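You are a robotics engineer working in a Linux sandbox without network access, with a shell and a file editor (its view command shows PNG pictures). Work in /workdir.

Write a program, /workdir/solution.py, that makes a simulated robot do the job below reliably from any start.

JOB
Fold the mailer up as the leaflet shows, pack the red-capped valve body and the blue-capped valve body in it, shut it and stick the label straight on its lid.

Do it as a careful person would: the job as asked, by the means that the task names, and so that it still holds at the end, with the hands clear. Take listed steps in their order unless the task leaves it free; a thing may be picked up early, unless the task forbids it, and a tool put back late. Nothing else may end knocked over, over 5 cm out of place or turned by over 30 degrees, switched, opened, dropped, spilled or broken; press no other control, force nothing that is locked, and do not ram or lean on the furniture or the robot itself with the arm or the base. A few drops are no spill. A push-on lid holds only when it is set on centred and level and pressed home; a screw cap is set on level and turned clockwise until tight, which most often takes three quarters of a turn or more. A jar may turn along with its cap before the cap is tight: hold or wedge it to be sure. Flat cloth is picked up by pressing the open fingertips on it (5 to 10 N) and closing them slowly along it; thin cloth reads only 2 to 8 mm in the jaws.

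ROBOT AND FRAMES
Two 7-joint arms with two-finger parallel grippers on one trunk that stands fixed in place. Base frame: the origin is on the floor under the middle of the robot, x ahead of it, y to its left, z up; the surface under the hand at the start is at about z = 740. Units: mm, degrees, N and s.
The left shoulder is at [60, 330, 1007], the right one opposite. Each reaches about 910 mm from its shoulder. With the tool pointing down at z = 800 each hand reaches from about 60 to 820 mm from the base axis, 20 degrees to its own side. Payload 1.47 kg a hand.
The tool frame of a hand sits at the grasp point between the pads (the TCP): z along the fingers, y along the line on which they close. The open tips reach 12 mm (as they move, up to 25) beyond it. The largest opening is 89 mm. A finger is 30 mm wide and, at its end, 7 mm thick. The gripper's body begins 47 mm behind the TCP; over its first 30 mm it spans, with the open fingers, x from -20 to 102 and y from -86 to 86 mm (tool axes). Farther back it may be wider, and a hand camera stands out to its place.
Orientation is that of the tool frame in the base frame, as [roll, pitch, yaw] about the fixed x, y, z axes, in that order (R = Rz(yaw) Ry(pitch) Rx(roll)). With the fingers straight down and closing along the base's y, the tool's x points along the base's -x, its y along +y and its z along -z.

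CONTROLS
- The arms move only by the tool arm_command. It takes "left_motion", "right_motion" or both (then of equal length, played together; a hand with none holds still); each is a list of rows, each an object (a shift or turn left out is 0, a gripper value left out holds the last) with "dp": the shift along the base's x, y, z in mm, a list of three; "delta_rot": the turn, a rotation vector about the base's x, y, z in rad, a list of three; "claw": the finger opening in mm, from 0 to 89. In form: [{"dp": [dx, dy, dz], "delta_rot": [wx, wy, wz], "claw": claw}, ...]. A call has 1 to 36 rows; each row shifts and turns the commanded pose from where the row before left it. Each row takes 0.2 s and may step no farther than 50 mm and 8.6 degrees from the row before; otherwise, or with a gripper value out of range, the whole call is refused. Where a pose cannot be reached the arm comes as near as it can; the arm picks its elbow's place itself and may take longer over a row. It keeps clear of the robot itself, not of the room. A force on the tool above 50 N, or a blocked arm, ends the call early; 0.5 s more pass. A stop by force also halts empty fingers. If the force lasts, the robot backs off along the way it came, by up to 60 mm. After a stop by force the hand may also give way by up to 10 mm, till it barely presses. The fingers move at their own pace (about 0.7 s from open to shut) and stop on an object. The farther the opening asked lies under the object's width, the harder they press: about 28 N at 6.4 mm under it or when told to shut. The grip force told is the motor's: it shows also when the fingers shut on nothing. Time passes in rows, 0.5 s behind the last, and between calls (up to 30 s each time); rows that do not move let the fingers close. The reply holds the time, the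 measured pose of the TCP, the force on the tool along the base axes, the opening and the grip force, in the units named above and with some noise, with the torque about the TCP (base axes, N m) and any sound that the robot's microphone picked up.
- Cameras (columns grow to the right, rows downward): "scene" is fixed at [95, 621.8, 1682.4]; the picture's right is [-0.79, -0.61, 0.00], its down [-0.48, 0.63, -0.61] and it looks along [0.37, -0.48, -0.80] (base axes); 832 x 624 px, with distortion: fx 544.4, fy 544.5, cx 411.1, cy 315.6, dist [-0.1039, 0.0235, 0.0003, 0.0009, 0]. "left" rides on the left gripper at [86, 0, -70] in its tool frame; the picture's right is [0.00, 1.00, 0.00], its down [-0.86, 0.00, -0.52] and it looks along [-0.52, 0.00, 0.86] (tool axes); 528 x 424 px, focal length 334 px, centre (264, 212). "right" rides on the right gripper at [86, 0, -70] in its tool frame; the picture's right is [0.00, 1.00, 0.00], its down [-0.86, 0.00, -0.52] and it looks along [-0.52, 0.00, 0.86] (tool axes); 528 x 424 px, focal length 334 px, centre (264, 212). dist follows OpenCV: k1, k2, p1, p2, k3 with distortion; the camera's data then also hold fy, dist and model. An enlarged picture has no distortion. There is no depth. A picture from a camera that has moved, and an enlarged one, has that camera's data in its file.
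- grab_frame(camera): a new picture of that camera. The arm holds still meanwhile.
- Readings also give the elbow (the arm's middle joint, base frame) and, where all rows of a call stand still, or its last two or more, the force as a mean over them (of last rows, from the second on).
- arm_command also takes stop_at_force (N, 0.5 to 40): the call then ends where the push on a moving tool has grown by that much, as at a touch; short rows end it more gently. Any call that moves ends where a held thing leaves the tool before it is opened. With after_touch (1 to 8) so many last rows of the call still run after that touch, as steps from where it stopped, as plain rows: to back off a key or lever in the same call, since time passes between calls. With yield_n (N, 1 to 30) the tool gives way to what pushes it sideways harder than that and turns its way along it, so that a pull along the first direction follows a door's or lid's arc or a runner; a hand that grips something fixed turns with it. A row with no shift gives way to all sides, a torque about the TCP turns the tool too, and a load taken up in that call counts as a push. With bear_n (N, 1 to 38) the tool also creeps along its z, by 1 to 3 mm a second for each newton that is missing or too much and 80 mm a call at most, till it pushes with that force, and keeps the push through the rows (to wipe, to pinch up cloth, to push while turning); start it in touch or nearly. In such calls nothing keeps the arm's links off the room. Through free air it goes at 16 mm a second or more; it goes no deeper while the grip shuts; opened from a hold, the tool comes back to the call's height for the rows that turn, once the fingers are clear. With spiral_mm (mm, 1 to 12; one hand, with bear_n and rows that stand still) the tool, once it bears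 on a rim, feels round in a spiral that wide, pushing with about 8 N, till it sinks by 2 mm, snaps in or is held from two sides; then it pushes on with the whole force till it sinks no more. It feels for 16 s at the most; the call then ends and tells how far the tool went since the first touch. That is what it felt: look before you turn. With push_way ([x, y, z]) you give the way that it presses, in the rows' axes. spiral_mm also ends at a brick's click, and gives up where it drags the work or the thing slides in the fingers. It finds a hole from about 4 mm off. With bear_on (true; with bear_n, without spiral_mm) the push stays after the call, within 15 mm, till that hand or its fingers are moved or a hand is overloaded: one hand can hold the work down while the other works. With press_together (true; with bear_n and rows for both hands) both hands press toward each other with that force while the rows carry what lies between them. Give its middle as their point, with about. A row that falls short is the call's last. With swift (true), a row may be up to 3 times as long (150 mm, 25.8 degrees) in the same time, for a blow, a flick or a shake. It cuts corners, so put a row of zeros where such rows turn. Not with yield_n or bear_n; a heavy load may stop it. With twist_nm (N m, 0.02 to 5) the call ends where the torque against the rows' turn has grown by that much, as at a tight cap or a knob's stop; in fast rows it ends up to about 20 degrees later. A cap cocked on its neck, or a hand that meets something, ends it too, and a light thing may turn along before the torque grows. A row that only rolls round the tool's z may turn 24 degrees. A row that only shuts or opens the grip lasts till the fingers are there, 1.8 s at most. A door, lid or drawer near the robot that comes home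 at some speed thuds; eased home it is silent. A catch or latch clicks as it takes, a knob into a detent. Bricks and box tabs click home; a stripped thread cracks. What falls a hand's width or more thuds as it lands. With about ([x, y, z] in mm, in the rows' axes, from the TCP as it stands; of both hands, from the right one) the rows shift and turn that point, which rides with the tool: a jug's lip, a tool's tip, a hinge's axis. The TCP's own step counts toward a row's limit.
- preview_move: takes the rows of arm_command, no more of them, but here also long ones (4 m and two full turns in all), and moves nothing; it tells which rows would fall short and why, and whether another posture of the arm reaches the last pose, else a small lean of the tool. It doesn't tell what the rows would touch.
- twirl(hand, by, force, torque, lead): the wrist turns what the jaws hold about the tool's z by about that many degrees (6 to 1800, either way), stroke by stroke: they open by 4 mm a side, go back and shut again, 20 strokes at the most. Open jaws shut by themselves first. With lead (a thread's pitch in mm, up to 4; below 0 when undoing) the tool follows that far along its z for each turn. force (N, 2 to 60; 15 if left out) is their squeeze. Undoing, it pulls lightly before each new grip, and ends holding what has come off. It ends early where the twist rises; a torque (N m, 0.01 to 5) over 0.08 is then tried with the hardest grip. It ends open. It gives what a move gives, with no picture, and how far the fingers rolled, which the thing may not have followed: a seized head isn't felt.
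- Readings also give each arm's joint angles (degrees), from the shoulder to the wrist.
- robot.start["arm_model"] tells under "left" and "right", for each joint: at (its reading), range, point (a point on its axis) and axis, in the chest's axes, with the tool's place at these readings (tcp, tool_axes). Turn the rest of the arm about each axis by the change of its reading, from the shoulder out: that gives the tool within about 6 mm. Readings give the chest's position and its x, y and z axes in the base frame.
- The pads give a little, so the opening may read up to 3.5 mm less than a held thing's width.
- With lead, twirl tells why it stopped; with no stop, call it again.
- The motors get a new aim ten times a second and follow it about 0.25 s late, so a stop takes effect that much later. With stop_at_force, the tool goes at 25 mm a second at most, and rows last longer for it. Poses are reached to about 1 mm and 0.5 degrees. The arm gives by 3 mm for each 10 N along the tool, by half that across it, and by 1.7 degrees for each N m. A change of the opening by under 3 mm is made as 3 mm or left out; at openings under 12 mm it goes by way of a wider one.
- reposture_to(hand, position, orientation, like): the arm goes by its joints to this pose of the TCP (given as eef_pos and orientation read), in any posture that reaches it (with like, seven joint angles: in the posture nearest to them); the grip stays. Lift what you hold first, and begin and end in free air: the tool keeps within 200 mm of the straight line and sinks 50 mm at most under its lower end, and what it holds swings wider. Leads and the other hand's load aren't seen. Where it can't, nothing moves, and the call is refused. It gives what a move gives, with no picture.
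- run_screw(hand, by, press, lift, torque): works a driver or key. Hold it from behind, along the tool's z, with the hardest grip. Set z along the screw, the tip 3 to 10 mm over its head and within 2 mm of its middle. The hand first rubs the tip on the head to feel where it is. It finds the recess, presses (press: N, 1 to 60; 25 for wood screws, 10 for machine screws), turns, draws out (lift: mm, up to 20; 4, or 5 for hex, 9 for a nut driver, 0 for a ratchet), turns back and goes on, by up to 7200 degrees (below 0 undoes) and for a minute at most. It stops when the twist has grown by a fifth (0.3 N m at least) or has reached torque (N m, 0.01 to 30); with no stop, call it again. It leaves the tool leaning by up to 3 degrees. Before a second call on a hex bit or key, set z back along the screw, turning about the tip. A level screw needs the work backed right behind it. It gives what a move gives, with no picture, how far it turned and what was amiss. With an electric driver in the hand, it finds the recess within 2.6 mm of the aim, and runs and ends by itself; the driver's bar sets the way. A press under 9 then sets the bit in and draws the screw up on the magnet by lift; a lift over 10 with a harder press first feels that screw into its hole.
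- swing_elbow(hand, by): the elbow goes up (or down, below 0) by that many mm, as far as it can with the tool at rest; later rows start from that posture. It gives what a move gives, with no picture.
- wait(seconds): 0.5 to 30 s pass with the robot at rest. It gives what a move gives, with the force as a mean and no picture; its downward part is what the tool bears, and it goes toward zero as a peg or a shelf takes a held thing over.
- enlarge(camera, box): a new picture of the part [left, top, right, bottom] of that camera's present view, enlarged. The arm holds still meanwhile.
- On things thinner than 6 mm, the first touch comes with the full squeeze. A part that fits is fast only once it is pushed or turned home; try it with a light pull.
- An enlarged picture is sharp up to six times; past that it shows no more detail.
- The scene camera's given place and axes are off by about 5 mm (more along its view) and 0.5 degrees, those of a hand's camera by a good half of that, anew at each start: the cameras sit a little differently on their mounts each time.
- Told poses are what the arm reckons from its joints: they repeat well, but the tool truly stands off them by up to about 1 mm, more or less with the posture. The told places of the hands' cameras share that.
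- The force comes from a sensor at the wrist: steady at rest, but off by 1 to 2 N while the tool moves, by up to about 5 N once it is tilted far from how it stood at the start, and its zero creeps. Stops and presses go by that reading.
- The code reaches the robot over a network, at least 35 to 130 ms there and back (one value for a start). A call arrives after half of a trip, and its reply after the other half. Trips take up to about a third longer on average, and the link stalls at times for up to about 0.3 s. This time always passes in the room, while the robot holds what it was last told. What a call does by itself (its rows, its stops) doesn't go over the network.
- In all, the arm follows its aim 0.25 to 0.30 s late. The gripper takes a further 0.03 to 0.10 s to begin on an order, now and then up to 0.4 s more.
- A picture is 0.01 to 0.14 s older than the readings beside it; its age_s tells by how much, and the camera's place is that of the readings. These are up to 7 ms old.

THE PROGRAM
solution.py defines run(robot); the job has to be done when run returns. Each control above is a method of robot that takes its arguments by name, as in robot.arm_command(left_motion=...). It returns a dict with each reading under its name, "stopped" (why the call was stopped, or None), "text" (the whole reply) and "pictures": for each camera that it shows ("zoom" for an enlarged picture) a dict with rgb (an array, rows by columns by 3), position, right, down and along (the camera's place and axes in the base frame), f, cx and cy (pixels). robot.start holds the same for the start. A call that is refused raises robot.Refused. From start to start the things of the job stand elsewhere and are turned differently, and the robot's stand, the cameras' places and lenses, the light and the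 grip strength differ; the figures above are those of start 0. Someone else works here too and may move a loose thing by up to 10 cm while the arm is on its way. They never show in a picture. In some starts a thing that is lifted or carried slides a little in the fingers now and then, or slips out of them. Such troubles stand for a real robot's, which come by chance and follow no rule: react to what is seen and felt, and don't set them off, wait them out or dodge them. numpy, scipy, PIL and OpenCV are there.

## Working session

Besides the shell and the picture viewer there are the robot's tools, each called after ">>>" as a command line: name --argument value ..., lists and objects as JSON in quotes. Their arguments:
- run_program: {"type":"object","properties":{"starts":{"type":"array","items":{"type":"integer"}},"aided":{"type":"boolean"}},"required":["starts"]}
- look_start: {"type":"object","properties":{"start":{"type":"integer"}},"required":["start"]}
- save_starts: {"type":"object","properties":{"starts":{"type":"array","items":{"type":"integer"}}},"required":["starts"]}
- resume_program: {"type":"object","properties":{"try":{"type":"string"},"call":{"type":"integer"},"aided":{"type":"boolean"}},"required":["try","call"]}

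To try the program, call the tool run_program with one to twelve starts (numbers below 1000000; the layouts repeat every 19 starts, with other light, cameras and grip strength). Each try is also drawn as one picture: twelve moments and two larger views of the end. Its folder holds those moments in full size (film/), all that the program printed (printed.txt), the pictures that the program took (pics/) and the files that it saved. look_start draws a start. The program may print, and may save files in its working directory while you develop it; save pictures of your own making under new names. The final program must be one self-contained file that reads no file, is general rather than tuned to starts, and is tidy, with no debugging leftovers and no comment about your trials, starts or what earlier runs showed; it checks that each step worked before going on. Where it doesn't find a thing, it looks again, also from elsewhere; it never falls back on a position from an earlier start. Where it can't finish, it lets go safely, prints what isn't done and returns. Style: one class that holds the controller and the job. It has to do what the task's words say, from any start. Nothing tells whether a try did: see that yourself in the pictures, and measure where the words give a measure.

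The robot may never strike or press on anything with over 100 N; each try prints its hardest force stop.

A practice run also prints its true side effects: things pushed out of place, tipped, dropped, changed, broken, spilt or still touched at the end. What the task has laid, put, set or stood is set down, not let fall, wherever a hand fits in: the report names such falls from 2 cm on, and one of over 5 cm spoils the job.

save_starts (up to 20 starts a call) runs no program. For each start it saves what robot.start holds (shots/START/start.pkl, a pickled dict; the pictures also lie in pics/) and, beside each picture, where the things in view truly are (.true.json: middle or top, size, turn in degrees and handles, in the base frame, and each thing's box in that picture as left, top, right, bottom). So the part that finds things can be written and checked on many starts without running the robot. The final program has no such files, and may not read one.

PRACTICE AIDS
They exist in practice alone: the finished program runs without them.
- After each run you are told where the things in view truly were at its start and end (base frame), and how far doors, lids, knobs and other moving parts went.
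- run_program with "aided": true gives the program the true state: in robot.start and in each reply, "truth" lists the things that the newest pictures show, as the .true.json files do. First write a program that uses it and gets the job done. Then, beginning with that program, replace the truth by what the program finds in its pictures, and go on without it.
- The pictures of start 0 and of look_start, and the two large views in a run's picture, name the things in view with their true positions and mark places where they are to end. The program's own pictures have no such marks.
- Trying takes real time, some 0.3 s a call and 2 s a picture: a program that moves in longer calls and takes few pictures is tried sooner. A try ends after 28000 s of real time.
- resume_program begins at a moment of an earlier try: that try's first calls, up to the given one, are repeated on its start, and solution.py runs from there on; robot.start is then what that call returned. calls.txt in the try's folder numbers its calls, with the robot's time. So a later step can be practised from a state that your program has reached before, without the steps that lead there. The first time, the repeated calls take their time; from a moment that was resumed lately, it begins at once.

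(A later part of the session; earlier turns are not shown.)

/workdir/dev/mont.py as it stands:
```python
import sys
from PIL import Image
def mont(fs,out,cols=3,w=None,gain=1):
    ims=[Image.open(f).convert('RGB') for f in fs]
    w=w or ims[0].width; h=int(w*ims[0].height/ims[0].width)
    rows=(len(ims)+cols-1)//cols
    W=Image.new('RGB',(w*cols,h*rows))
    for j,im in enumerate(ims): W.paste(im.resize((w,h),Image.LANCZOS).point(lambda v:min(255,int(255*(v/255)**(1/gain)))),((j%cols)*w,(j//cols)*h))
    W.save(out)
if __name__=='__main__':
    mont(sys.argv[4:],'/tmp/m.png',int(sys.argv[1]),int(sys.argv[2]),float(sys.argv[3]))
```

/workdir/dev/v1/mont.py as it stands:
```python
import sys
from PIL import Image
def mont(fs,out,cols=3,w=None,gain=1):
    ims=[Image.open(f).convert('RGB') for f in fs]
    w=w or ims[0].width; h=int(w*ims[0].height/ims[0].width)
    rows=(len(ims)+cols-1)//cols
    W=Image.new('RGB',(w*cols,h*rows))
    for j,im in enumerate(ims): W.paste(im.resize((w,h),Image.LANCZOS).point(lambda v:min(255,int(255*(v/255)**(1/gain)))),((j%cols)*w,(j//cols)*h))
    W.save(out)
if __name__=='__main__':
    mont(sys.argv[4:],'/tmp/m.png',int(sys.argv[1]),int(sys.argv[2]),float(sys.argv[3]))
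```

>>> resume_program --try "076_start22" --call 181 --aided true

```text
start 22: the program ran to its end; ended at 385 s after 68 calls; force stops 0; side effects: fo box front is still touched; fo box left back ear is still touched; picture: runs/080_start22/film.png
truly, at the start (base frame, mm): mailer middle [357.0, 75.0, 741.0], turned -110.0 degrees; red-capped valve body middle [298.0, 304.0, 767.0], turned -41.0 degrees; mailer inside top [361.0, 73.0, 743.0], turned -110.0 degrees; blue-capped valve body middle [402.0, 527.0, 767.0], turned -66.0 degrees; label middle [441.0, -243.0, 815.0], turned -108.0 degrees; mailer back wall middle [437.0, 46.0, 741.0], turned to -0.0 degrees (shut 90.0, open 0.0); mailer lid middle [514.0, 18.0, 741.0], turned to -0.0 degrees (shut 90.0, open 0.0); mailer right lid wing middle [469.0, -98.0, 741.0], turned to 0.0 degrees (shut 90.0, open 0.0); mailer right back ear middle [392.0, -71.0, 741.0], turned to 0.0 degrees (shut 90.0, open 0.0); mailer tuck flap middle [588.0, -10.0, 741.0], turned to -0.0 degrees (shut 90.0, open 0.0); mailer left lid wing middle [555.0, 135.0, 741.0], turned to 0.0 degrees (shut 90.0, open 0.0); mailer left back ear middle [478.0, 164.0, 741.0], turned to 0.0 degrees (shut 90.0, open 0.0); mailer right outer wall middle [307.0, -62.0, 741.0], turned to -0.0 degrees (shut 90.0, open 0.0); mailer left wall top middle [422.0, 250.0, 741.0], turned to 0.0 degrees (shut 90.0, open 0.0); mailer left inner wall middle [435.0, 288.0, 741.0], turned to 0.0 degrees (shut 90.0, open 0.0); mailer left front ear middle [323.0, 221.0, 741.0], turned to -0.0 degrees (shut 90.0, open 0.0)
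truly, at the end (base frame, mm): mailer middle [431.0, 169.0, 742.0], turned -96.0 degrees; red-capped valve body middle [292.0, 533.0, 767.0], turned -41.0 degrees; mailer inside top [435.0, 169.0, 743.0], turned -96.0 degrees; blue-capped valve body middle [510.0, 537.0, 767.0], turned -66.0 degrees; mailer left front ear middle [415.0, 276.0, 778.0], turned to 89.9 degrees (shut 90.0, open 0.0); mailer right front ear middle [395.0, 66.0, 778.0], turned to 86.7 degrees (shut 90.0, open 0.0); mailer left back ear middle [491.0, 271.0, 783.0], turned to 83.9 degrees (shut 90.0, open 0.0); mailer left outer wall middle [446.0, 314.0, 750.0], turned to 12.4 degrees (shut 90.0, open 0.0); mailer left inner wall middle [449.0, 347.0, 800.0], turned to 35.7 degrees (shut 90.0, open 0.0); mailer front wall middle [385.0, 174.0, 779.0], turned to 89.1 degrees (shut 90.0, open 0.0); mailer left wall top middle [449.0, 352.0, 761.0], turned to 50.8 degrees (shut 90.0, open 0.0); mailer right outer wall middle [417.0, 26.0, 753.0], turned to 17.9 degrees (shut 90.0, open 0.0); mailer right back ear middle [470.0, 55.0, 782.0], turned to 76.3 degrees (shut 90.0, open 0.0); mailer left lid wing middle [555.0, 282.0, 840.0], turned to 0.1 degrees (shut 90.0, open 0.0); mailer right wall top middle [414.0, -13.0, 766.0], turned to 0.2 degrees (shut 90.0, open 0.0); mailer back wall middle [498.0, 163.0, 773.0], turned to 56.8 degrees (shut 90.0, open 0.0)
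truly, parts that move: mailer back wall turns from 90 (shut) to 0 (open) degrees: -0 at the start, -0 to 124.4 on the way, 56.8 at the end; mailer lid turns from 90 (shut) to 0 (open) degrees: -0 at the start, -0.1 to 0.2 on the way, 0.1 at the end; mailer right lid wing turns from 90 (shut) to 0 (open) degrees: 0 at the start, 0 to 0.2 on the way, 0.1 at the end; mailer right back ear turns from 90 (shut) to 0 (open) degrees: 0 at the start, 0 to 133.1 on the way, 76.3 at the end; mailer tuck flap turns from 90 (shut) to 0 (open) degrees: -0 at the start, -0 to 0.2 on the way, 0 at the end; mailer left lid wing turns from 90 (shut) to 0 (open) degrees: 0 at the start, 0 to 0.1 on the way, 0.1 at the end; mailer left back ear turns from 90 (shut) to 0 (open) degrees: 0 at the start, 0 to 134.3 on the way, 83.9 at the end; mailer right outer wall turns from 90 (shut) to 0 (open) degrees: -0 at the start, -1.9 to 41.8 on the way, 17.9 at the end
NOT DONE rolling the left side over
```

```bash
cd /workdir; d=$(ls -d runs/080*); cut -c1-130 $d/log.txt | head -36; python3 dev/mont.py 3 420 1.3 $(ls $d/pics/*zoom.png | head -6)
```

```text
302 #### 5 rolling the left side over
304 route sides [431. 169.4 -95.5]
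306 fit card [431.1 170. -95.4] 0.44 true [431. 170. -96.]
313 . side r [102.6 -47. 67.1] F [-4 1 6] w 3.1 g 18
313 429,143,814/-95/42 bw=55 fw=88 lfe=87 rbe=76 rfe=87 row=42
315 . side l [-172. -12. 184.7] F [1 0 0] w 0.0 g 15 r [103.1 -47.4 66.7] F [-5 2 6] w 3.1 g 19
315 428,143,814/-94/42 bw=55 fw=88 lfe=87 rbe=76 rfe=87 row=42
319 . side l [-194.1 -12.7 81. ] F [0 0 0] w 0.0 g 14 r [60.9 -46.5 46.2] F [0 1 2] w 3.1 g 18
319 432,169,742/-96/0 bw=55 fw=89 lbe=78 lfe=87 liw=4 low=47 lwt=5 rbe=76 rfe=87 row=19
322 . side l [-61.9 -12.2 60.3] F [2 -2 10] w 0.0 g 15
322 432,169,742/-96/0 bw=56 fw=89 liw=35 lwt=100 rbe=76 rfe=87 row=18
328 . side l [-215. -12.5 200. ] F [1 0 0] w 0.0 g 16
328 431,169,742/-96/0 bw=56 fw=89 liw=17 lwt=56 rbe=76 rfe=87 row=18
338 . lock_side l [-106.1 0.3 78.6] F [0 0 1] w 79.7 g 1
338 431,169,742/-96/0 fw=89 lbe=78 lfe=87 liw=21 low=70 lwt=77 rbe=76 rfe=87 row=18
340 . lock_side l [-83.1 4.1 43.6] F [0 0 1] w 55.5 g 0
340 431,169,742/-96/0 bw=56 fw=89 lbe=88 liw=30 lwt=98 rbe=76 rfe=87 row=18
344 . lock_side l [-103.6 4.7 30.7] F [1 -1 2] w 16.4 g 14
344 432,171,742/-96/0 bw=56 fw=89 liw=99 lwt=74 rbe=76 rfe=87 row=18
346 . lock_side l [-103.8 4.4 98.9] F [0 0 0] w 34.4 g 0
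346 431,169,742/-96/0 fw=89 lbe=78 lfe=87 liw=50 low=51 lwt=58 rbe=76 rfe=87 row=18
347 . lock_side l [-100.7 4.4 87.5] F [0 0 0] w 0.0 g 16
347 431,169,742/-96/0 fw=89 lbe=78 lfe=87 liw=55 low=42 lwt=63 rbe=76 rfe=87 row=18
350 . lock_side l [-101.2 5.7 82.6] F [0 -5 15] w 0.0 g 15
350 432,169,742/-96/0 fw=89 lbe=78 lfe=87 liw=58 low=42 lwt=62 rbe=76 rfe=87 row=18
350 . lock_side l [-102. 4.1 103.5] F [0 0 0] w 0.0 g 16
350 431,169,742/-96/0 fw=89 lbe=78 lfe=87 liw=50 low=42 lwt=57 rbe=76 rfe=87 row=18
354 . lock_side l [-105.6 4.5 27.5] F [-2 2 3] w 52.1 g 6
354 430,169,742/-95/0 fw=89 lbe=76 lfe=162 liw=39 low=42 lwt=87 rbe=76 rfe=87 row=18
356 . lock_side l [-103.2 4.1 100.5] F [-1 0 0] w 42.5 g 10
356 431,169,742/-95/0 fw=89 lbe=77 lfe=93 liw=17 low=70 lwt=37 rbe=76 rfe=87 row=18
358 . lock_side l [-101. 4.2 88.4] F [-1 -1 1] w 42.8 g 10
358 431,169,742/-95/0 fw=89 lbe=77 lfe=93 liw=23 low=64 lwt=46 rbe=76 rfe=87 row=18
360 . lock_side l [-101.4 3.6 56.9] F [0 0 1] w 40.3 g 5
360 431,169,742/-96/0 fw=89 lbe=77 lfe=93 liw=40 low=48 lwt=63 rbe=76 rfe=87 row=18
362 . lock_side l [-101.7 4.4 106.1] F [-1 0 -1] w 39.1 g 6
```

View /tmp/m.png

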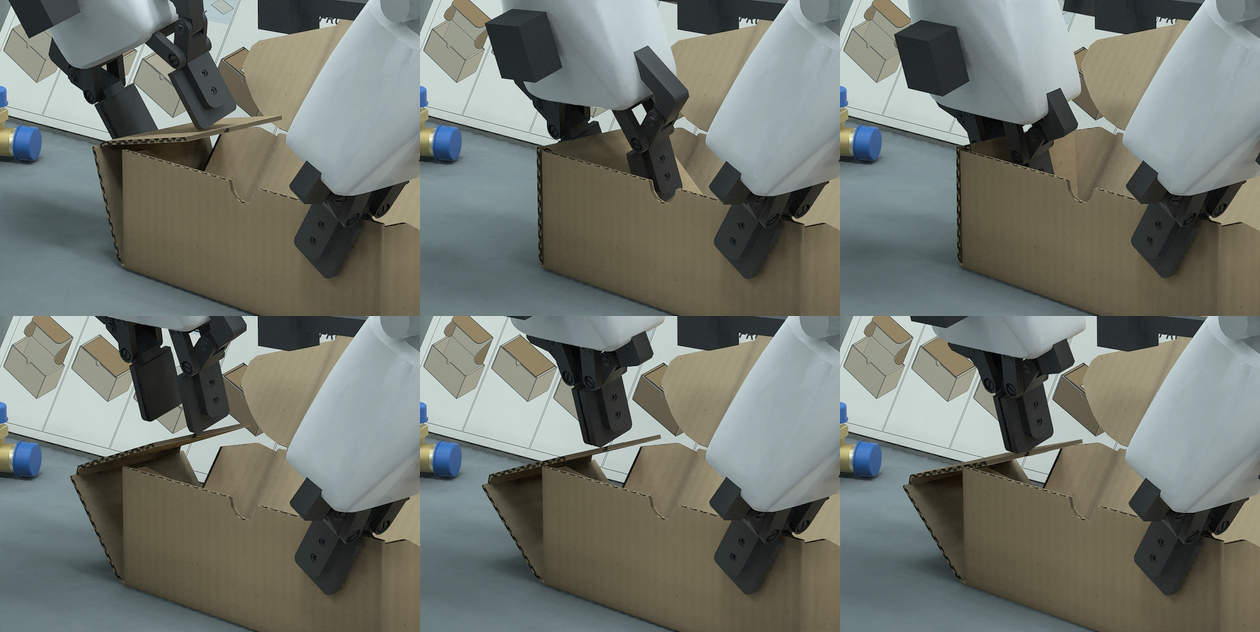

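```bash
cd /workdir && ls dev runs | head -150 && cat dev/fold.py
```

```text
dev:
arms.py
b
base.py
const.py
core.py
devtail.py
e1.py
e2.py
e3.py
e4.py
e5.py
e6.py
e7.py
e8.py
ed.py
fin
fold.py
fold_old.py
g
geo.py
head.py
ikx.py
label.py
lay.py
lid.py
lid_old.py
lint.py
mk
mock.py
mont.py
off.py
p
pp
ps
rec.py
rs
scan.py
see.py
tail.py
u.py
v1
v2
vision.py
vt.py
vw.py
x1.py
x2.py
x3.py
x4.py

runs:
002_start7
003_start7
004_start0
005_start0
006_start0
007_start0
008_start0
009_start0
010_start0
011_start0
012_start0
013_start0
014_start0
015_start0
016_start0
017_start0
018_start0
019_start0
020_start0
021_start0
022_start0
023_start0
024_start0
025_start0
026_start0
027_start0
028_start0
029_start0
030_start0
031_start0
032_start0
033_start0
034_start0
035_start0
036_start0
037_start0
038_start0
039_start0
040_start0
041_start0
042_start0
043_start0
044_start0
045_start0
046_start0
047_start0
048_start0
049_start0
050_start0
051_start0
052_start0
053_start0
054_start0
055_start0
056_start0
057_start0
058_start0
059_start0
060_start0
061_start0
061_start1
061_start2
061_start3
062_start10
062_start12
062_start13
062_start16
063_start18
064_start0
064_start1
064_start12
064_start16
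065_start0
065_start1
065_start12
066_start0
066_start1
066_start3
067_start2
067_start3
067_start4
067_start5
068_start4
069_start4
070_start3
071_start10
071_start11
071_start6
071_start7
071_start8
071_start9
072_start10
072_start12
072_start13
072_start14
072_start15
072_start16
072_start17

    # ---------------------------------------------------------------- holding the mailer

    def press(self, hand, force):
        """Hold the card down under the fingertips."""
        p, r = self.aim[hand]
        home = unit(vec(60, -330 * SIDE[hand], p[2]) - p)
        way = unit(.3 * home + .6 * r[:, 2] - .4 * Z)
        self.move({hand: [STILL] * 7}, bear_n=force, push_way=way.tolist(), bear_on=True)

    def wall_grip(self, hand, angle=90, width=0, pitch=0):
        """The waypoint of a hand on the front wall, with the floor pitched up about the back crease."""
        s, span = SIDE[hand], 2 * CREASE + min(pitch / 20, 3)
        tilt = turn(X, 90 - angle - pitch)
        hinge = vec(60 * s, CREASE - span * cos(pitch), 1.4 + span * sin(pitch))
        return self.tool(hinge + tilt @ (self.depth[hand] * Z), tilt @ vec(-s * sin(30), 0, -cos(30)), -s * X, width)

    def corner_grip(self, hand, angle=90, width=0):
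        """The waypoint of a hand on the front wall that leans out of the lid's way."""
        s, tilt = SIDE[hand], turn(X, 90 - angle)
        point = vec(48 * s, -CREASE, 1.4) + tilt @ ((9 + self.depth[hand]) * Z)
        return self.tool(point, tilt @ vec(-s * sin(42), 0, -cos(42)), s * X, width)

    def take_wall(self, hand, grip, later):
        """Pinch the front wall, which at first stands only part way up."""
        angle, width = (80, 72) if self.shape is REAR else (90, 44)
        over = grip(hand, angle, width)
        self.travel(hand, [shifted(backed(over, 70), 30 * Z), over, *later])
        self.move({hand: [over] + [grip(hand, angle, 20)] * 3}, step=25)
        self.move({hand: [grip(hand, angle)] * 3})
        if not 1.5 < self.width(hand) < 6:
            raise Trouble('the front wall is not in the fingers')
        self.held[hand] = 1.5
        self.depth[hand] += (self.pose(hand)[0] - self.aim[hand][0])[2] / sin(angle)
        self.move({hand: grip(hand)}, swing=4)

    def let_go(self, hand):
        self.held.pop(hand, None)
        here = *self.aim[hand], min(self.width(hand) + 27, OPEN)
        if here[0][2] < TABLE + 250:
            self.move({hand: [backed(here, 4)] * 3 + [shifted(backed(here, 70), 30 * Z)]}, step=30, roughly=True)
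        self.withdraw(hand)

    def release(self):
        for hand in list(self.held):
            self.let_go(hand)

    def slide(self, hand, way):
        """Take the mailer along a route by its front wall."""
        if (way != self.at['mailer']).any():
            self.move({hand: [self.carried(self.aim[hand], pose) for pose in way[[7, -1]]]}, step=14, swing=4)
            self.lay(way[-1])

    def steady(self, hand, stage, grip, later=list):
        """Have the other hand hold the mailer at a place for this stage, and give this hand's view of it."""
        holder = OTHER[hand]
        if hand not in self.held:
            self.withdraw(hand)
        if holder not in self.held:
            self.locate(holder)
        way = self.route(stage, self.shape, self.at['mailer'], self.loose)
        if holder not in self.held:
            self.depth[holder] = 44
            self.take_wall(holder, grip, [self.carried(grip(holder), pose) for pose in way[3::4]] +
                           [self.carried(waypoint, way[-1]) for waypoint in later()])
        if hand in self.held:
            self.let_go(hand)
        self.slide(holder, way)
        view = self.locate(hand)
        if np.linalg.norm(self.aim[holder][0] - grip(holder)[0]) > 20:
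            raise Trouble('the mailer has moved in the fingers')
        return view

    # ---------------------------------------------------------------- the front and back walls

    def lifting_pad(self, style, angle, radius, lean, width=44, off=1.5):
        """The waypoint that puts one pad's end behind the front wall, when that stands at an angle."""
        _, u, camera, _ = style
        point = u, -CREASE - radius * cos(angle) - off * sin(angle), 1.4 + radius * sin(angle) - off * cos(angle)
        return self.tool(point, (0, sin(lean), -cos(lean)), camera * X, width, camera)

    def lifting_plans(self, style):
        """The main waypoints of the hand that lifts the front wall and of the one that holds the floor."""
        hand, u, _, lean = style
        start = self.lifting_pad(style, 0, 85, 4.5, off=-6)
        hold = self.tool((u, -2, 14), (0, -sin(lean), -cos(lean)), Y, OPEN)
        return {hand: [shifted(start, self.axes @ vec(100 * SIDE[hand], -40, 160)), start,
                       self.lifting_pad(style, 0, 92, 46), self.lifting_pad(style, 100, 62, 46)],
                OTHER[hand]: [shifted(hold, self.axes @ vec(-70 * SIDE[hand], 20, 130)), hold]}

    def lifting_style(self):
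        """The lifting hand, its u, its camera's side and the holder's lean that suit the arms best."""
        styles = [(h, SIDE[h] * u, -SIDE[h] * camera, lean) for lean in (17, 25) for h in HANDS
                  for u, camera in ((32, 1), (-32, 1), (32, -1), (70, 1), (-70, 1), (70, -1))]
        return max(styles, key=lambda s: min(self.ease(self.lifting_plans(s)), 4) - s[3] / 4 - abs(s[1]) / 15)

    def front_wall(self):
        """Lift the front wall by its edge and crease it, while the other hand holds the floor."""
        def pad(*place, **options):
            return self.lifting_pad(style, *place, **options)

        self.shape = BLANK
        self.make_room()
        self.withdraw(*HANDS)
        style, before = self.lifting_style(), self.at['mailer']
        hand, holder, plans = style[0], OTHER[style[0]], self.lifting_plans(style)
        for h in plans:
            self.travel(h, plans[h])
        self.move({hand: shifted(plans[hand][1], 50 * Z), holder: shifted(plans[holder][1], 60 * Z)})
        self.wait(1)
        if not self.matches(*map(self.view, HANDS)) or np.abs(self.at['mailer'] - before).max() > 8:
            self.withdraw(*HANDS)
            self.find(holder, 'mailer')
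            self.lay(self.at['mailer'])
            raise Trouble('the mailer has moved')
        self.move({holder: self.lifting_plans(style)[holder][1]})
        self.press(holder, 32)
        braced = shifted((*self.aim[holder], None), -4 * self.axes[:, 1])  # against the lifting hand's push
        self.move({holder: braced}, step=1, bear_n=33, push_way=[0, 0, -1], bear_on=True)
        level = self.start_crease(style)
        self.wait(2)
        self.move({hand: [pad(27, 88, 28), pad(12, 92, 42)]}, step=10)
        self.move({hand: [shifted(pad(0, radius, 46, off=-5.5), level * Z) for radius in (92, 62)]}, step=12)
        sweep = [pad(a, 62, 46, np.interp(a, (28, 58), (44, 14))) for a in np.linspace(16, 104, 12)]
        self.move({hand: sweep}, step=14)
        self.wait(4)
        self.move({hand: sweep[-2:6:-1] + [backed(sweep[7], 60)]}, step=20)
        self.withdraw(*HANDS)
        self.shape = REAR
        if slant(self.locate('left'), self.at['mailer'], FRONT_PANELS, -CREASE, range(-100, 1, 2)) < 40:
            raise Trouble('the front wall does not stay up')

    def start_crease(self, style):
        """Press a pad on the front wall's edge and raise it by friction. Gives the bench's level as felt."""
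        def edge(angle, radius=74, off=1.5):
            return self.lifting_pad(style, angle, radius, 4.5 + .6 * angle, off=off)

        def inward(angle):
            return self.axes @ vec(0, cos(angle), -sin(angle))

        hand, start, near = style[0], edge(0, 85, -6), edge(0, 77)
        for _ in range(4):
            self.move({hand: [shifted(start, 25 * Z), start]}, step=20)
            touched = self.move({hand: shifted(start, -9 * Z)}, step=2, stop_at_force=2)
            level = self.pose(hand)[0][2] if touched else start[0][2] - 5.6
            self.move({hand: [(vec(*p[:2], level), r, None) for p, r, _ in (start, near)]}, step=3)
            self.move({hand: [STILL] * 7}, bear_n=10, push_way=inward(10).tolist())
            for a, b in (0, 10), (10, 21), (21, 32):
                way, p = inward((a + b) / 2), self.pose(hand)[0]
                if (p - edge(a)[0]) @ way > 8:
                    break
                offset = p - edge(a)[0] + ((self.aim[hand][0] - p) @ way) * way
                arc = [shifted(edge(c), offset) for c in np.linspace(a, b, 5)[1:]]
                self.move({hand: arc}, bear_n=12, push_way=way.tolist())
            else:
                if self.force(hand) @ way < -6:
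                    return level - start[0][2] + 6
            self.move({hand: shifted(start, 40 * Z)}, step=20)
        raise Trouble('the front wall does not lift')

    def back_wall(self):
        """Pin the far end and turn the floor over about the back crease, so that the back wall stays up."""
        def pitched(pitch):
            return self.wall_grip('left', np.interp(pitch, (0, 20, 90, 130), (88, 78, 25, 0)), 0, pitch)

        self.steady('right', 'back wall', self.wall_grip, lambda: map(pitched, range(0, 131, 26)))
        pin = self.tool((55, 250, 18), (-cos(58) * cos(8), -cos(58) * sin(8), -sin(58)), (-.14, .99, 0))
        arc = [pitched(p) for p in range(0, 131, 10)]
        if not self.reaches('left', arc):
            raise Trouble('the left arm needs another posture')
        self.travel('right', [shifted(pin, 70 * Z), pin])
        self.move({'right': pin})
        self.press('right', 28)
        self.move({'left': arc}, step=16)
        self.wait(4)
        self.move({'left': arc[-2:7:-1]}, step=22)
        self.move({'right': [shifted(pin, self.axes @ by) for by in ((20, 0, 15), (130, 0, 130))]}, 25, roughly=True)
        self.withdraw('right')
        self.move({'left': arc[7::-1] + [self.wall_grip('left')]}, step=22)
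        self.shape = STANDING
        if self.lean(self.locate('right')) < 45:
            raise Trouble('the back wall does not stay up')

    # ---------------------------------------------------------------- the ears and the sides

    def hold_tray(self, hand):
        self.steady(hand, 'sides', self.wall_grip, lambda: [self.rolled(self.wall_grip(OTHER[hand]), SIDE[hand], 42)])

    def rolled(self, waypoint, s, angle):
        """The waypoint carried along when the side s of the tray is raised by an angle."""
        pivot, r = self.place(-109 * s, 0, 0), turn(self.axes[:, 1], -s * angle)
        return pivot + r @ (waypoint[0] - pivot), r @ waypoint[1], waypoint[2]

    def sloped(self, s, u, v, z, width=0):
        """The waypoint of a hand that reaches in from the side s at 45 degrees."""
        return self.tool((u * s, v, z), (-s, 0, -1), Z, width)

    def ears(self, hand):
        """Swing the two ears of one side in, one after the other, and push both home."""
        def at(u, v, width, z=17):
            return self.sloped(SIDE[hand], u, v, z, width)

        def fold(sign, start):
            push = [at(115.3 + 31 * cos(a), sign * (28 - 31 * sin(a)), 40) for a in (0, 25, 45, 62)]
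            return [at(180, start, 40, 45), at(170, start, 40), at(146, start, 40), *push]

        self.hold_tray(hand)
        front, back = fold(-1, -40), fold(1, 52)
        both = [at(172, 2, 40, 22), at(170, 1, 84, 22), at(138, 1, 84, 19), at(134, 1, 44, 19)]
        home = [at(105, 1, 42, 20), at(80, 1, 36, 22)]
        self.travel(hand, [shifted(front[0], 110 * Z), front[2], back[2], home[-1]])
        for stroke in front, [at(172, -2, 40, 22)] + back, both, home:
            self.move({hand: stroke}, step=14)
        self.wait(4)
        self.move({hand: [at(84, 1, 20, 22), at(150, 1, 20, 40), at(190, 1, 20, 130)]}, step=25)
        if self.stands_out(hand, [upright((120, -48), (146, -48), 74) + 15 * Z, *hinged([EAR + 8 * X], CREASE, 60)]):
            raise Trouble('an ear still stands out')

    def side(self, hand):
        """Tip the tray so that a finger gets under its side flap, curl the flap up and lock it."""
        def curl(angle, radius, roll=0):
            corner = vec(-109, 0) + 217.2 * vec(cos(roll), sin(roll)) + radius * vec(cos(angle), sin(angle))
            return self.sloped(s, corner[0] + 10.6, -12, corner[1] - 9.2)

        s, holder = SIDE[hand], OTHER[hand]
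        self.hold_tray(hand)
        grip, rolls = (*self.aim[holder], None), range(42, -1, -7)
        under = [curl(22, 190, 42), curl(24, 120, 42)]
        over = [curl(*c) for c in zip((65, 80, 95, 106, 114, 122, 130), (114, 113, 113, 114, 110, 99, 87))]
        self.travel(hand, [shifted(under[0], self.axes @ vec(60 * s, 0, 0)), under[1], over[1], over[-1]])
        self.move({holder: [self.rolled(grip, s, roll) for roll in rolls[-2::-1]]}, step=20, swing=4)
        self.move({hand: under}, step=25)
        self.move({hand: [curl(a, 118, roll) for a, roll in zip((42, 44, 46, 48, 50, 50, 50), rolls)],
                   holder: [self.rolled(grip, s, roll) for roll in rolls]}, step=16, swing=4)
        self.move({hand: over}, step=16)
        self.wait(2)
        self.move({hand: over[-2:0:-1] + [self.sloped(s, 190, -12, 130), self.sloped(s, 215, -12, 200)]}, step=25)
        if np.linalg.norm(self.force(holder)) > 15:
            raise Trouble('the mailer has moved in the fingers')
        self.lock_side(hand)
        self.shape = HALF if hand == 'left' else TRAY

    def lock_side(self, hand):
        """Straddle the curled flap, squeeze it round the ears and press on it until its tab clicks home."""
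        def straddle(u, z, lean, width):
            along = turn(X, 16) @ vec(-s * sin(lean), 0, -cos(lean))
            return self.tool((u * s, 4, z), along, turn(X, 16) @ Y, width, s)

        s = SIDE[hand]
        over = [straddle(*p, 80) for p in zip((250, 250, 210, 162, 143), (175, 112, 105, 84, 64), (12, 12, 14, 18, 24))]
        down = [straddle(*p) for p in ((127, 63, 23, 72), (112, 62, 22, 64), (111, 52, 13, 60), (111, 42, 5, 55))]
        shut = [straddle(*p) for p in ((111, 32, 3, 42), (110.5, 30, 2, 28), (110, 31, 0, 16), (109.6, 33, 0, 6))]
        self.travel(hand, [over[0], over[2], over[-1], shut[-1]])
        self.move({hand: over[1:]}, step=12, swing=4)
        self.move({hand: down}, step=12, swing=4)
        self.move({hand: [waypoint for waypoint in shut for _ in range(3)]}, step=8)
        for _ in range(4):
            self.move({hand: [straddle(121, z, 0, 34) for z in (32, 32, 32, 100)]}, step=25)
            if 'click' not in self.heard:
                self.move({hand: [straddle(102, z, 0, 0) for z in (100, 100, 100, 88)]})
                self.move({hand: [STILL] * 8}, bear_n=15, push_way=[0, 0, -1])
            self.move({hand: self.lifted(hand, 130)})
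            if 'click' in self.heard:
                self.heard = ''
                return
            again = [straddle(127, z, 0, 50) for z in (100, 100, 25, 25)] + [straddle(109.6, 25, 0, 8)] * 4
            self.move({hand: again}, step=20)
        raise Trouble('the tab does not go into its slot')
```

```bash
cd /workdir && cat dev/arms.py
```

```text
class Packer:
    """The controller of both arms, and the job."""

    def __init__(self, robot):
        self.robot = robot
        self.model = robot.start['arm_model']
        self.now = robot.start                              # the newest readings
        self.heard = ''                                     # the replies since the last tab clicked home
        self.aim = {h: self.relaxed(h) for h in HANDS}      # each hand's commanded position and axes
        self.held = {}                                      # the opening under which a hand has lost what it holds
        self.depth = dict.fromkeys(HANDS, 44.0)             # how high on the front wall each hand has it
        self.mount = {h: np.zeros(6) for h in HANDS}        # each camera's offset on its mount
        self.bench = {}                                     # the bench's colour in each camera
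        self.edge = None                                    # the x of the bench's front edge
        self.at = {}                                        # the poses of the things found
        self.origin = self.axes = None                      # the mailer's frame
        self.shape = BLANK                                  # how the mailer looks now
        self.loose = list(VALVES)                           # the valves still to be packed
        self.slew = None                                    # the right hand's angle to the label, while it has that

    # ---------------------------------------------------------------- moving

    def pose(self, hand):
        return (vec(*self.now[hand + '_eef_pos']),
                Rotation.from_euler('xyz', self.now[hand + '_orientation'], degrees=True).as_matrix())

    def force(self, hand):
        return vec(*self.now[hand + '_wrist_force'])

    def width(self, hand):
        return self.now[hand + '_width']

    def relaxed(self, hand):
        """The commanded pose, reckoned from the measured one and the arm's give."""
        p, r = self.pose(hand)
        f = r.T @ self.force(hand)
        if np.linalg.norm(f) < 2:
            return p, r
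        give = Rotation.from_rotvec(-math.radians(1.7) * vec(*self.now[hand + '_moment']))
        return p - r @ (f * vec(.15, .15, .3)), give.as_matrix() @ r

    @staticmethod
    def rows(knots):
        return [{'dp': (q - p).tolist(), 'delta_rot': rotation(r, s).tolist(),
                 **({} if width is None else {'claw': float(width)})}
                for (p, r, _), (q, s, width) in zip(knots, knots[1:])]

    def subdivide(self, paths, step, swing):
        """The hands' paths from their aims on, cut into equally many rows of at most step mm and swing degrees."""
        knots = {h: [(*self.aim[h], None)] for h in paths}
        for i in range(max(map(len, paths.values()))):
            legs = {}
            for h, path in paths.items():
                (p0, r0, _), (p, r, width) = knots[h][-1], path[min(i, len(path) - 1)]
                legs[h] = p0, r0, 0 * p0 if p is None else p - p0, 0 * p0 if r is None else rotation(r0, r), width
            n = max(1, *(math.ceil(max(np.linalg.norm(d) / step, np.degrees(np.linalg.norm(w)) / swing) - 1e-6)
                         for _, _, d, w, _ in legs.values()))
            for h, (p0, r0, d, w, width) in legs.items():
                knots[h] += [(p0 + d * k, Rotation.from_rotvec(w * k).as_matrix() @ r0, width)
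                             for k in np.arange(1, n + 1) / n]
        return knots

    def move(self, paths, step=45, swing=8, roughly=False, **options):
        """Play each hand's waypoints (roughly: skip those out of reach). Tells whether a wanted touch ended it."""
        paths = {h: p if isinstance(p, list) else [p] for h, p in paths.items()}
        for h in paths:
            p, r = self.relaxed(h)
            if np.linalg.norm(p - self.aim[h][0]) > 4 or np.linalg.norm(rotation(self.aim[h][1], r)) > .06:
                self.aim[h] = p, r
        knots = self.subdivide(paths, step, swing)
        count = max(map(len, knots.values())) - 1
        for first in range(0, count, 36):
            motions = {h + '_motion': self.rows(k[first:first + 37]) for h, k in knots.items()}
            self.now = self.robot.arm_command(**motions, **options)
            self.heard += self.now['text']
            cut = re.search(r'row (\d+).*(left the tool|short by)', self.now['text'])
            if cut or self.now['stopped']:
                self.aim = {h: self.relaxed(h) for h in HANDS}
                break
        else:
            self.aim.update({h: self.relaxed(h) if options else knots[h][-1][:2] for h in paths})
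        if any(self.width(h) < least for h, least in self.held.items()):
            raise Trouble('the grip is lost')
        if cut and cut[2] == 'left the tool':  # Card that slides off a pad ends a call too, so play the rest.
            rest = {h: k[min(first + int(cut[1]), count):] for h, k in knots.items()}
            return self.move(rest, min(step + 1, 49), min(swing + .1, 8.5), roughly, **options)
        if cut and not roughly:
            raise Trouble('an arm does not reach')
        if cut and any(path[1:] for path in paths.values()):
            return self.move({h: path[1:] or path for h, path in paths.items()}, step, swing, roughly)
        if self.now['stopped'] and 'as was asked' not in self.now['text']:
            raise Trouble('a hand meets something')
        return bool(self.now['stopped'])

    def wait(self, seconds):
        self.now = self.robot.wait(seconds=seconds)

    def reaches(self, hand, waypoints):
        """Whether the arm can follow these waypoints from its present posture."""
        rows = self.rows([(p, r, None) for p, r, *_ in (self.aim[hand], *waypoints)])
        return 'short by' not in self.robot.preview_move(**{hand + '_motion': rows})['text']

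    @staticmethod
    def in_reach(hand, p, r):
        """A position, drawn in toward the shoulder if the arm would be stretched there."""
        stretch = p - 247 * r[:, 2] - vec(60, -330 * SIDE[hand], 1007)
        return p - unit(stretch * (1, 1, 0)) * 1.2 * max(0, np.linalg.norm(stretch) - 660)

    def lifted(self, hand, height):
        """The hand's aim, raised to at least this height over the bench."""
        p, r = self.aim[hand]
        p = vec(*p[:2], max(p[2], TABLE + height))
        return self.in_reach(hand, p, r) if height > 200 else p, r, None

    def withdraw(self, *hands):
        """Raise these hands and take them out to their own sides."""
        paths = {}
        for h in hands:
            p, r, _ = up = self.lifted(h, 320)
            aside = vec(np.clip(p[0], 400, 450), -SIDE[h] * max(300, -SIDE[h] * p[1]), p[2])
            paths[h] = [self.lifted(h, 190), up, (aside, r, None)]
        self.move(paths, roughly=True)

    def travel(self, hand, poses):
        """Go through free air to the first pose, in a posture that suits the ones after it."""
        p, r, _ = poses[0]
        over = self.in_reach(hand, vec(*p[:2], max(p[2], TABLE + 320)), r)
        q = self.posture(hand, [(over, r)] + poses)[1][0]
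        if self.aim[hand][0][2] < TABLE + 315:
            self.move({hand: [self.lifted(hand, 190), self.lifted(hand, 320)]}, roughly=True)
        higher = self.lifted(hand, 390)
        aside = vec(430, -260 * SIDE[hand], higher[0][2]), frame(-Z, X), vec(25, 0, 0, 120, 0, 60, 25)
        for detour in None, higher, (over + 70 * Z, r, q), aside:
            if detour:
                self.swing(hand, *detour)
            if self.swing(hand, over, r, q):
                self.move({hand: poses[0]}, roughly=True)
                return
        raise Trouble(f'the {hand} arm finds no way')

    def swing(self, hand, p, r, q):
        """Go by the joints to a pose, in a posture like q. Tells whether the robot found a way."""
        like = self.now[hand + '_joint angles'] if q is None else q.tolist()
        orientation = Rotation.from_matrix(r).as_euler('xyz', degrees=True).tolist()
        try:
            self.now = self.robot.reposture_to(hand=hand, position=p.tolist(), orientation=orientation, like=like)
        except self.robot.Refused:
            return False
        self.aim[hand] = self.relaxed(hand) if self.now['stopped'] else (p, r)
        return not self.now['stopped']

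    # ---------------------------------------------------------------- choosing postures

    def kinematics(self, hand, q):
        """Tool position, tool axes, Jacobian and joint places at the joint angles q."""
        m = self.model[hand]
        r, t, points, axes = np.eye(3), vec(*self.now['chest position']), [], []
        steps = Rotation.from_rotvec(np.array(m['axis']) * np.radians(q - m['at'])[:, None]).as_matrix()
        for point, axis, step in zip(np.array(m['point']), m['axis'], steps):
            points.append(r @ point + t)
            axes.append(r @ axis)
            t = t + r @ (point - step @ point)
            r = r @ step
        p, points, axes = r @ m['tcp'] + t, np.array(points), np.array(axes)
        return p, r @ np.array(m['tool_axes']).T, np.vstack([np.cross(axes, p - points).T / 300, axes.T]), points

    def solve(self, hand, q, p, r, rounds):
        """Joint angles near q that reach a pose and keep off the limits, and the error left in mm."""
        low, high = np.array(self.model[hand]['range']).T
        for i in range(rounds):
            at, axes, jacobian, _ = self.kinematics(hand, q)
            error = np.r_[(p - at) / 300, rotation(axes, r)]
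            inverse = jacobian.T @ np.linalg.inv(jacobian @ jacobian.T + 2e-3 * np.eye(6))
            strain = q * vec(0, 0, 1, 0, .3, 0, 0) + 60 * ((2 * q - low - high) / (high - low)) ** 9
            pull = -.15 * strain * (i < rounds - 5)
            dq = np.degrees(inverse @ error) + pull - inverse @ jacobian @ pull
            q = np.clip(q + dq / max(1, np.abs(dq).max() / 25), low, high)
        return q, 300 * np.linalg.norm(error)

    def posture(self, hand, poses):
        """A score and the joint angles for the freest way in which the arm can follow these poses."""
        low, high = np.array(self.model[hand]['range']).T
        now, options = vec(*self.now[hand + '_joint angles']), []
        for q in [now] + [vec(30, 20, 0, 110, bend, 60, roll) for bend in (-60, 60) for roll in (-130, 0, 130)]:
            path, miss = [], 0
            for pose in poses:
                q, error = self.solve(hand, q, *pose[:2], 12 if path else 30)
                path.append(q)
                miss = max(miss, error)
            room = min(25, np.minimum(path - low, high - path).min())
            elbow = min(self.kinematics(hand, angles)[3][3, 2] for angles in path)
            awkward = max(0, TABLE + 400 - elbow) / 3 + np.abs(path[0] - now).max() / 60 + 15 * (path[0][5] < 0)
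            options.append((room - 3 * miss - awkward, path))
        return max(options, key=lambda option: option[0])

    def gap(self, left, right):
        """The least distance between the two arms' links at these joint angles."""
        links = []
        for hand, q in zip(HANDS, (left, right)):
            p, r, _, joints = self.kinematics(hand, q)
            knots = [joints[0], joints[3], joints[5], p - 247 * r[:, 2], p - 150 * r[:, 2]]
            links.append(np.vstack([np.linspace(a, b, 8) for a, b in zip(knots, knots[1:])]))
        return np.linalg.norm(links[0][:, None] - links[1], axis=2).min()

    def ease(self, plans):
        """How freely both arms can follow their lists of poses side by side."""
        (a, left), (b, right) = (self.posture(h, plans[h]) for h in HANDS)
        return min(a, b, (min(self.gap(p, q) for p in left[1:] for q in right[1:]) - 140) / 2)

    # ---------------------------------------------------------------- the mailer's frame

    def lay(self, pose):
        """Take a pose as the mailer's."""
        self.at['mailer'] = vec(*pose[:2], wrap(pose[2], -90))
        self.origin, self.axes = vec(*pose[:2], TABLE), turn(Z, pose[2])

    def place(self, u, v, z):
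        return self.origin + self.axes @ vec(u, v, z)

    def local(self, p):
        return self.axes.T @ (p - self.origin)

    def carried(self, waypoint, pose):
        """A waypoint on the mailer, when that has come to another pose."""
        r = turn(Z, pose[2]) @ self.axes.T
        return vec(*pose[:2], TABLE) + r @ (waypoint[0] - self.origin), r @ waypoint[1], None

    def tool(self, point, along, camera, width=0.0, pad=0):
        """The waypoint that puts the fingertips' middle, or the end of pad -1 or 1, at a point of this frame."""
        r = self.axes @ frame(along, camera)
        return self.place(*point) - r @ vec(0, pad * width / 2, reach(width) - 1.5 * abs(pad)), r, width
```

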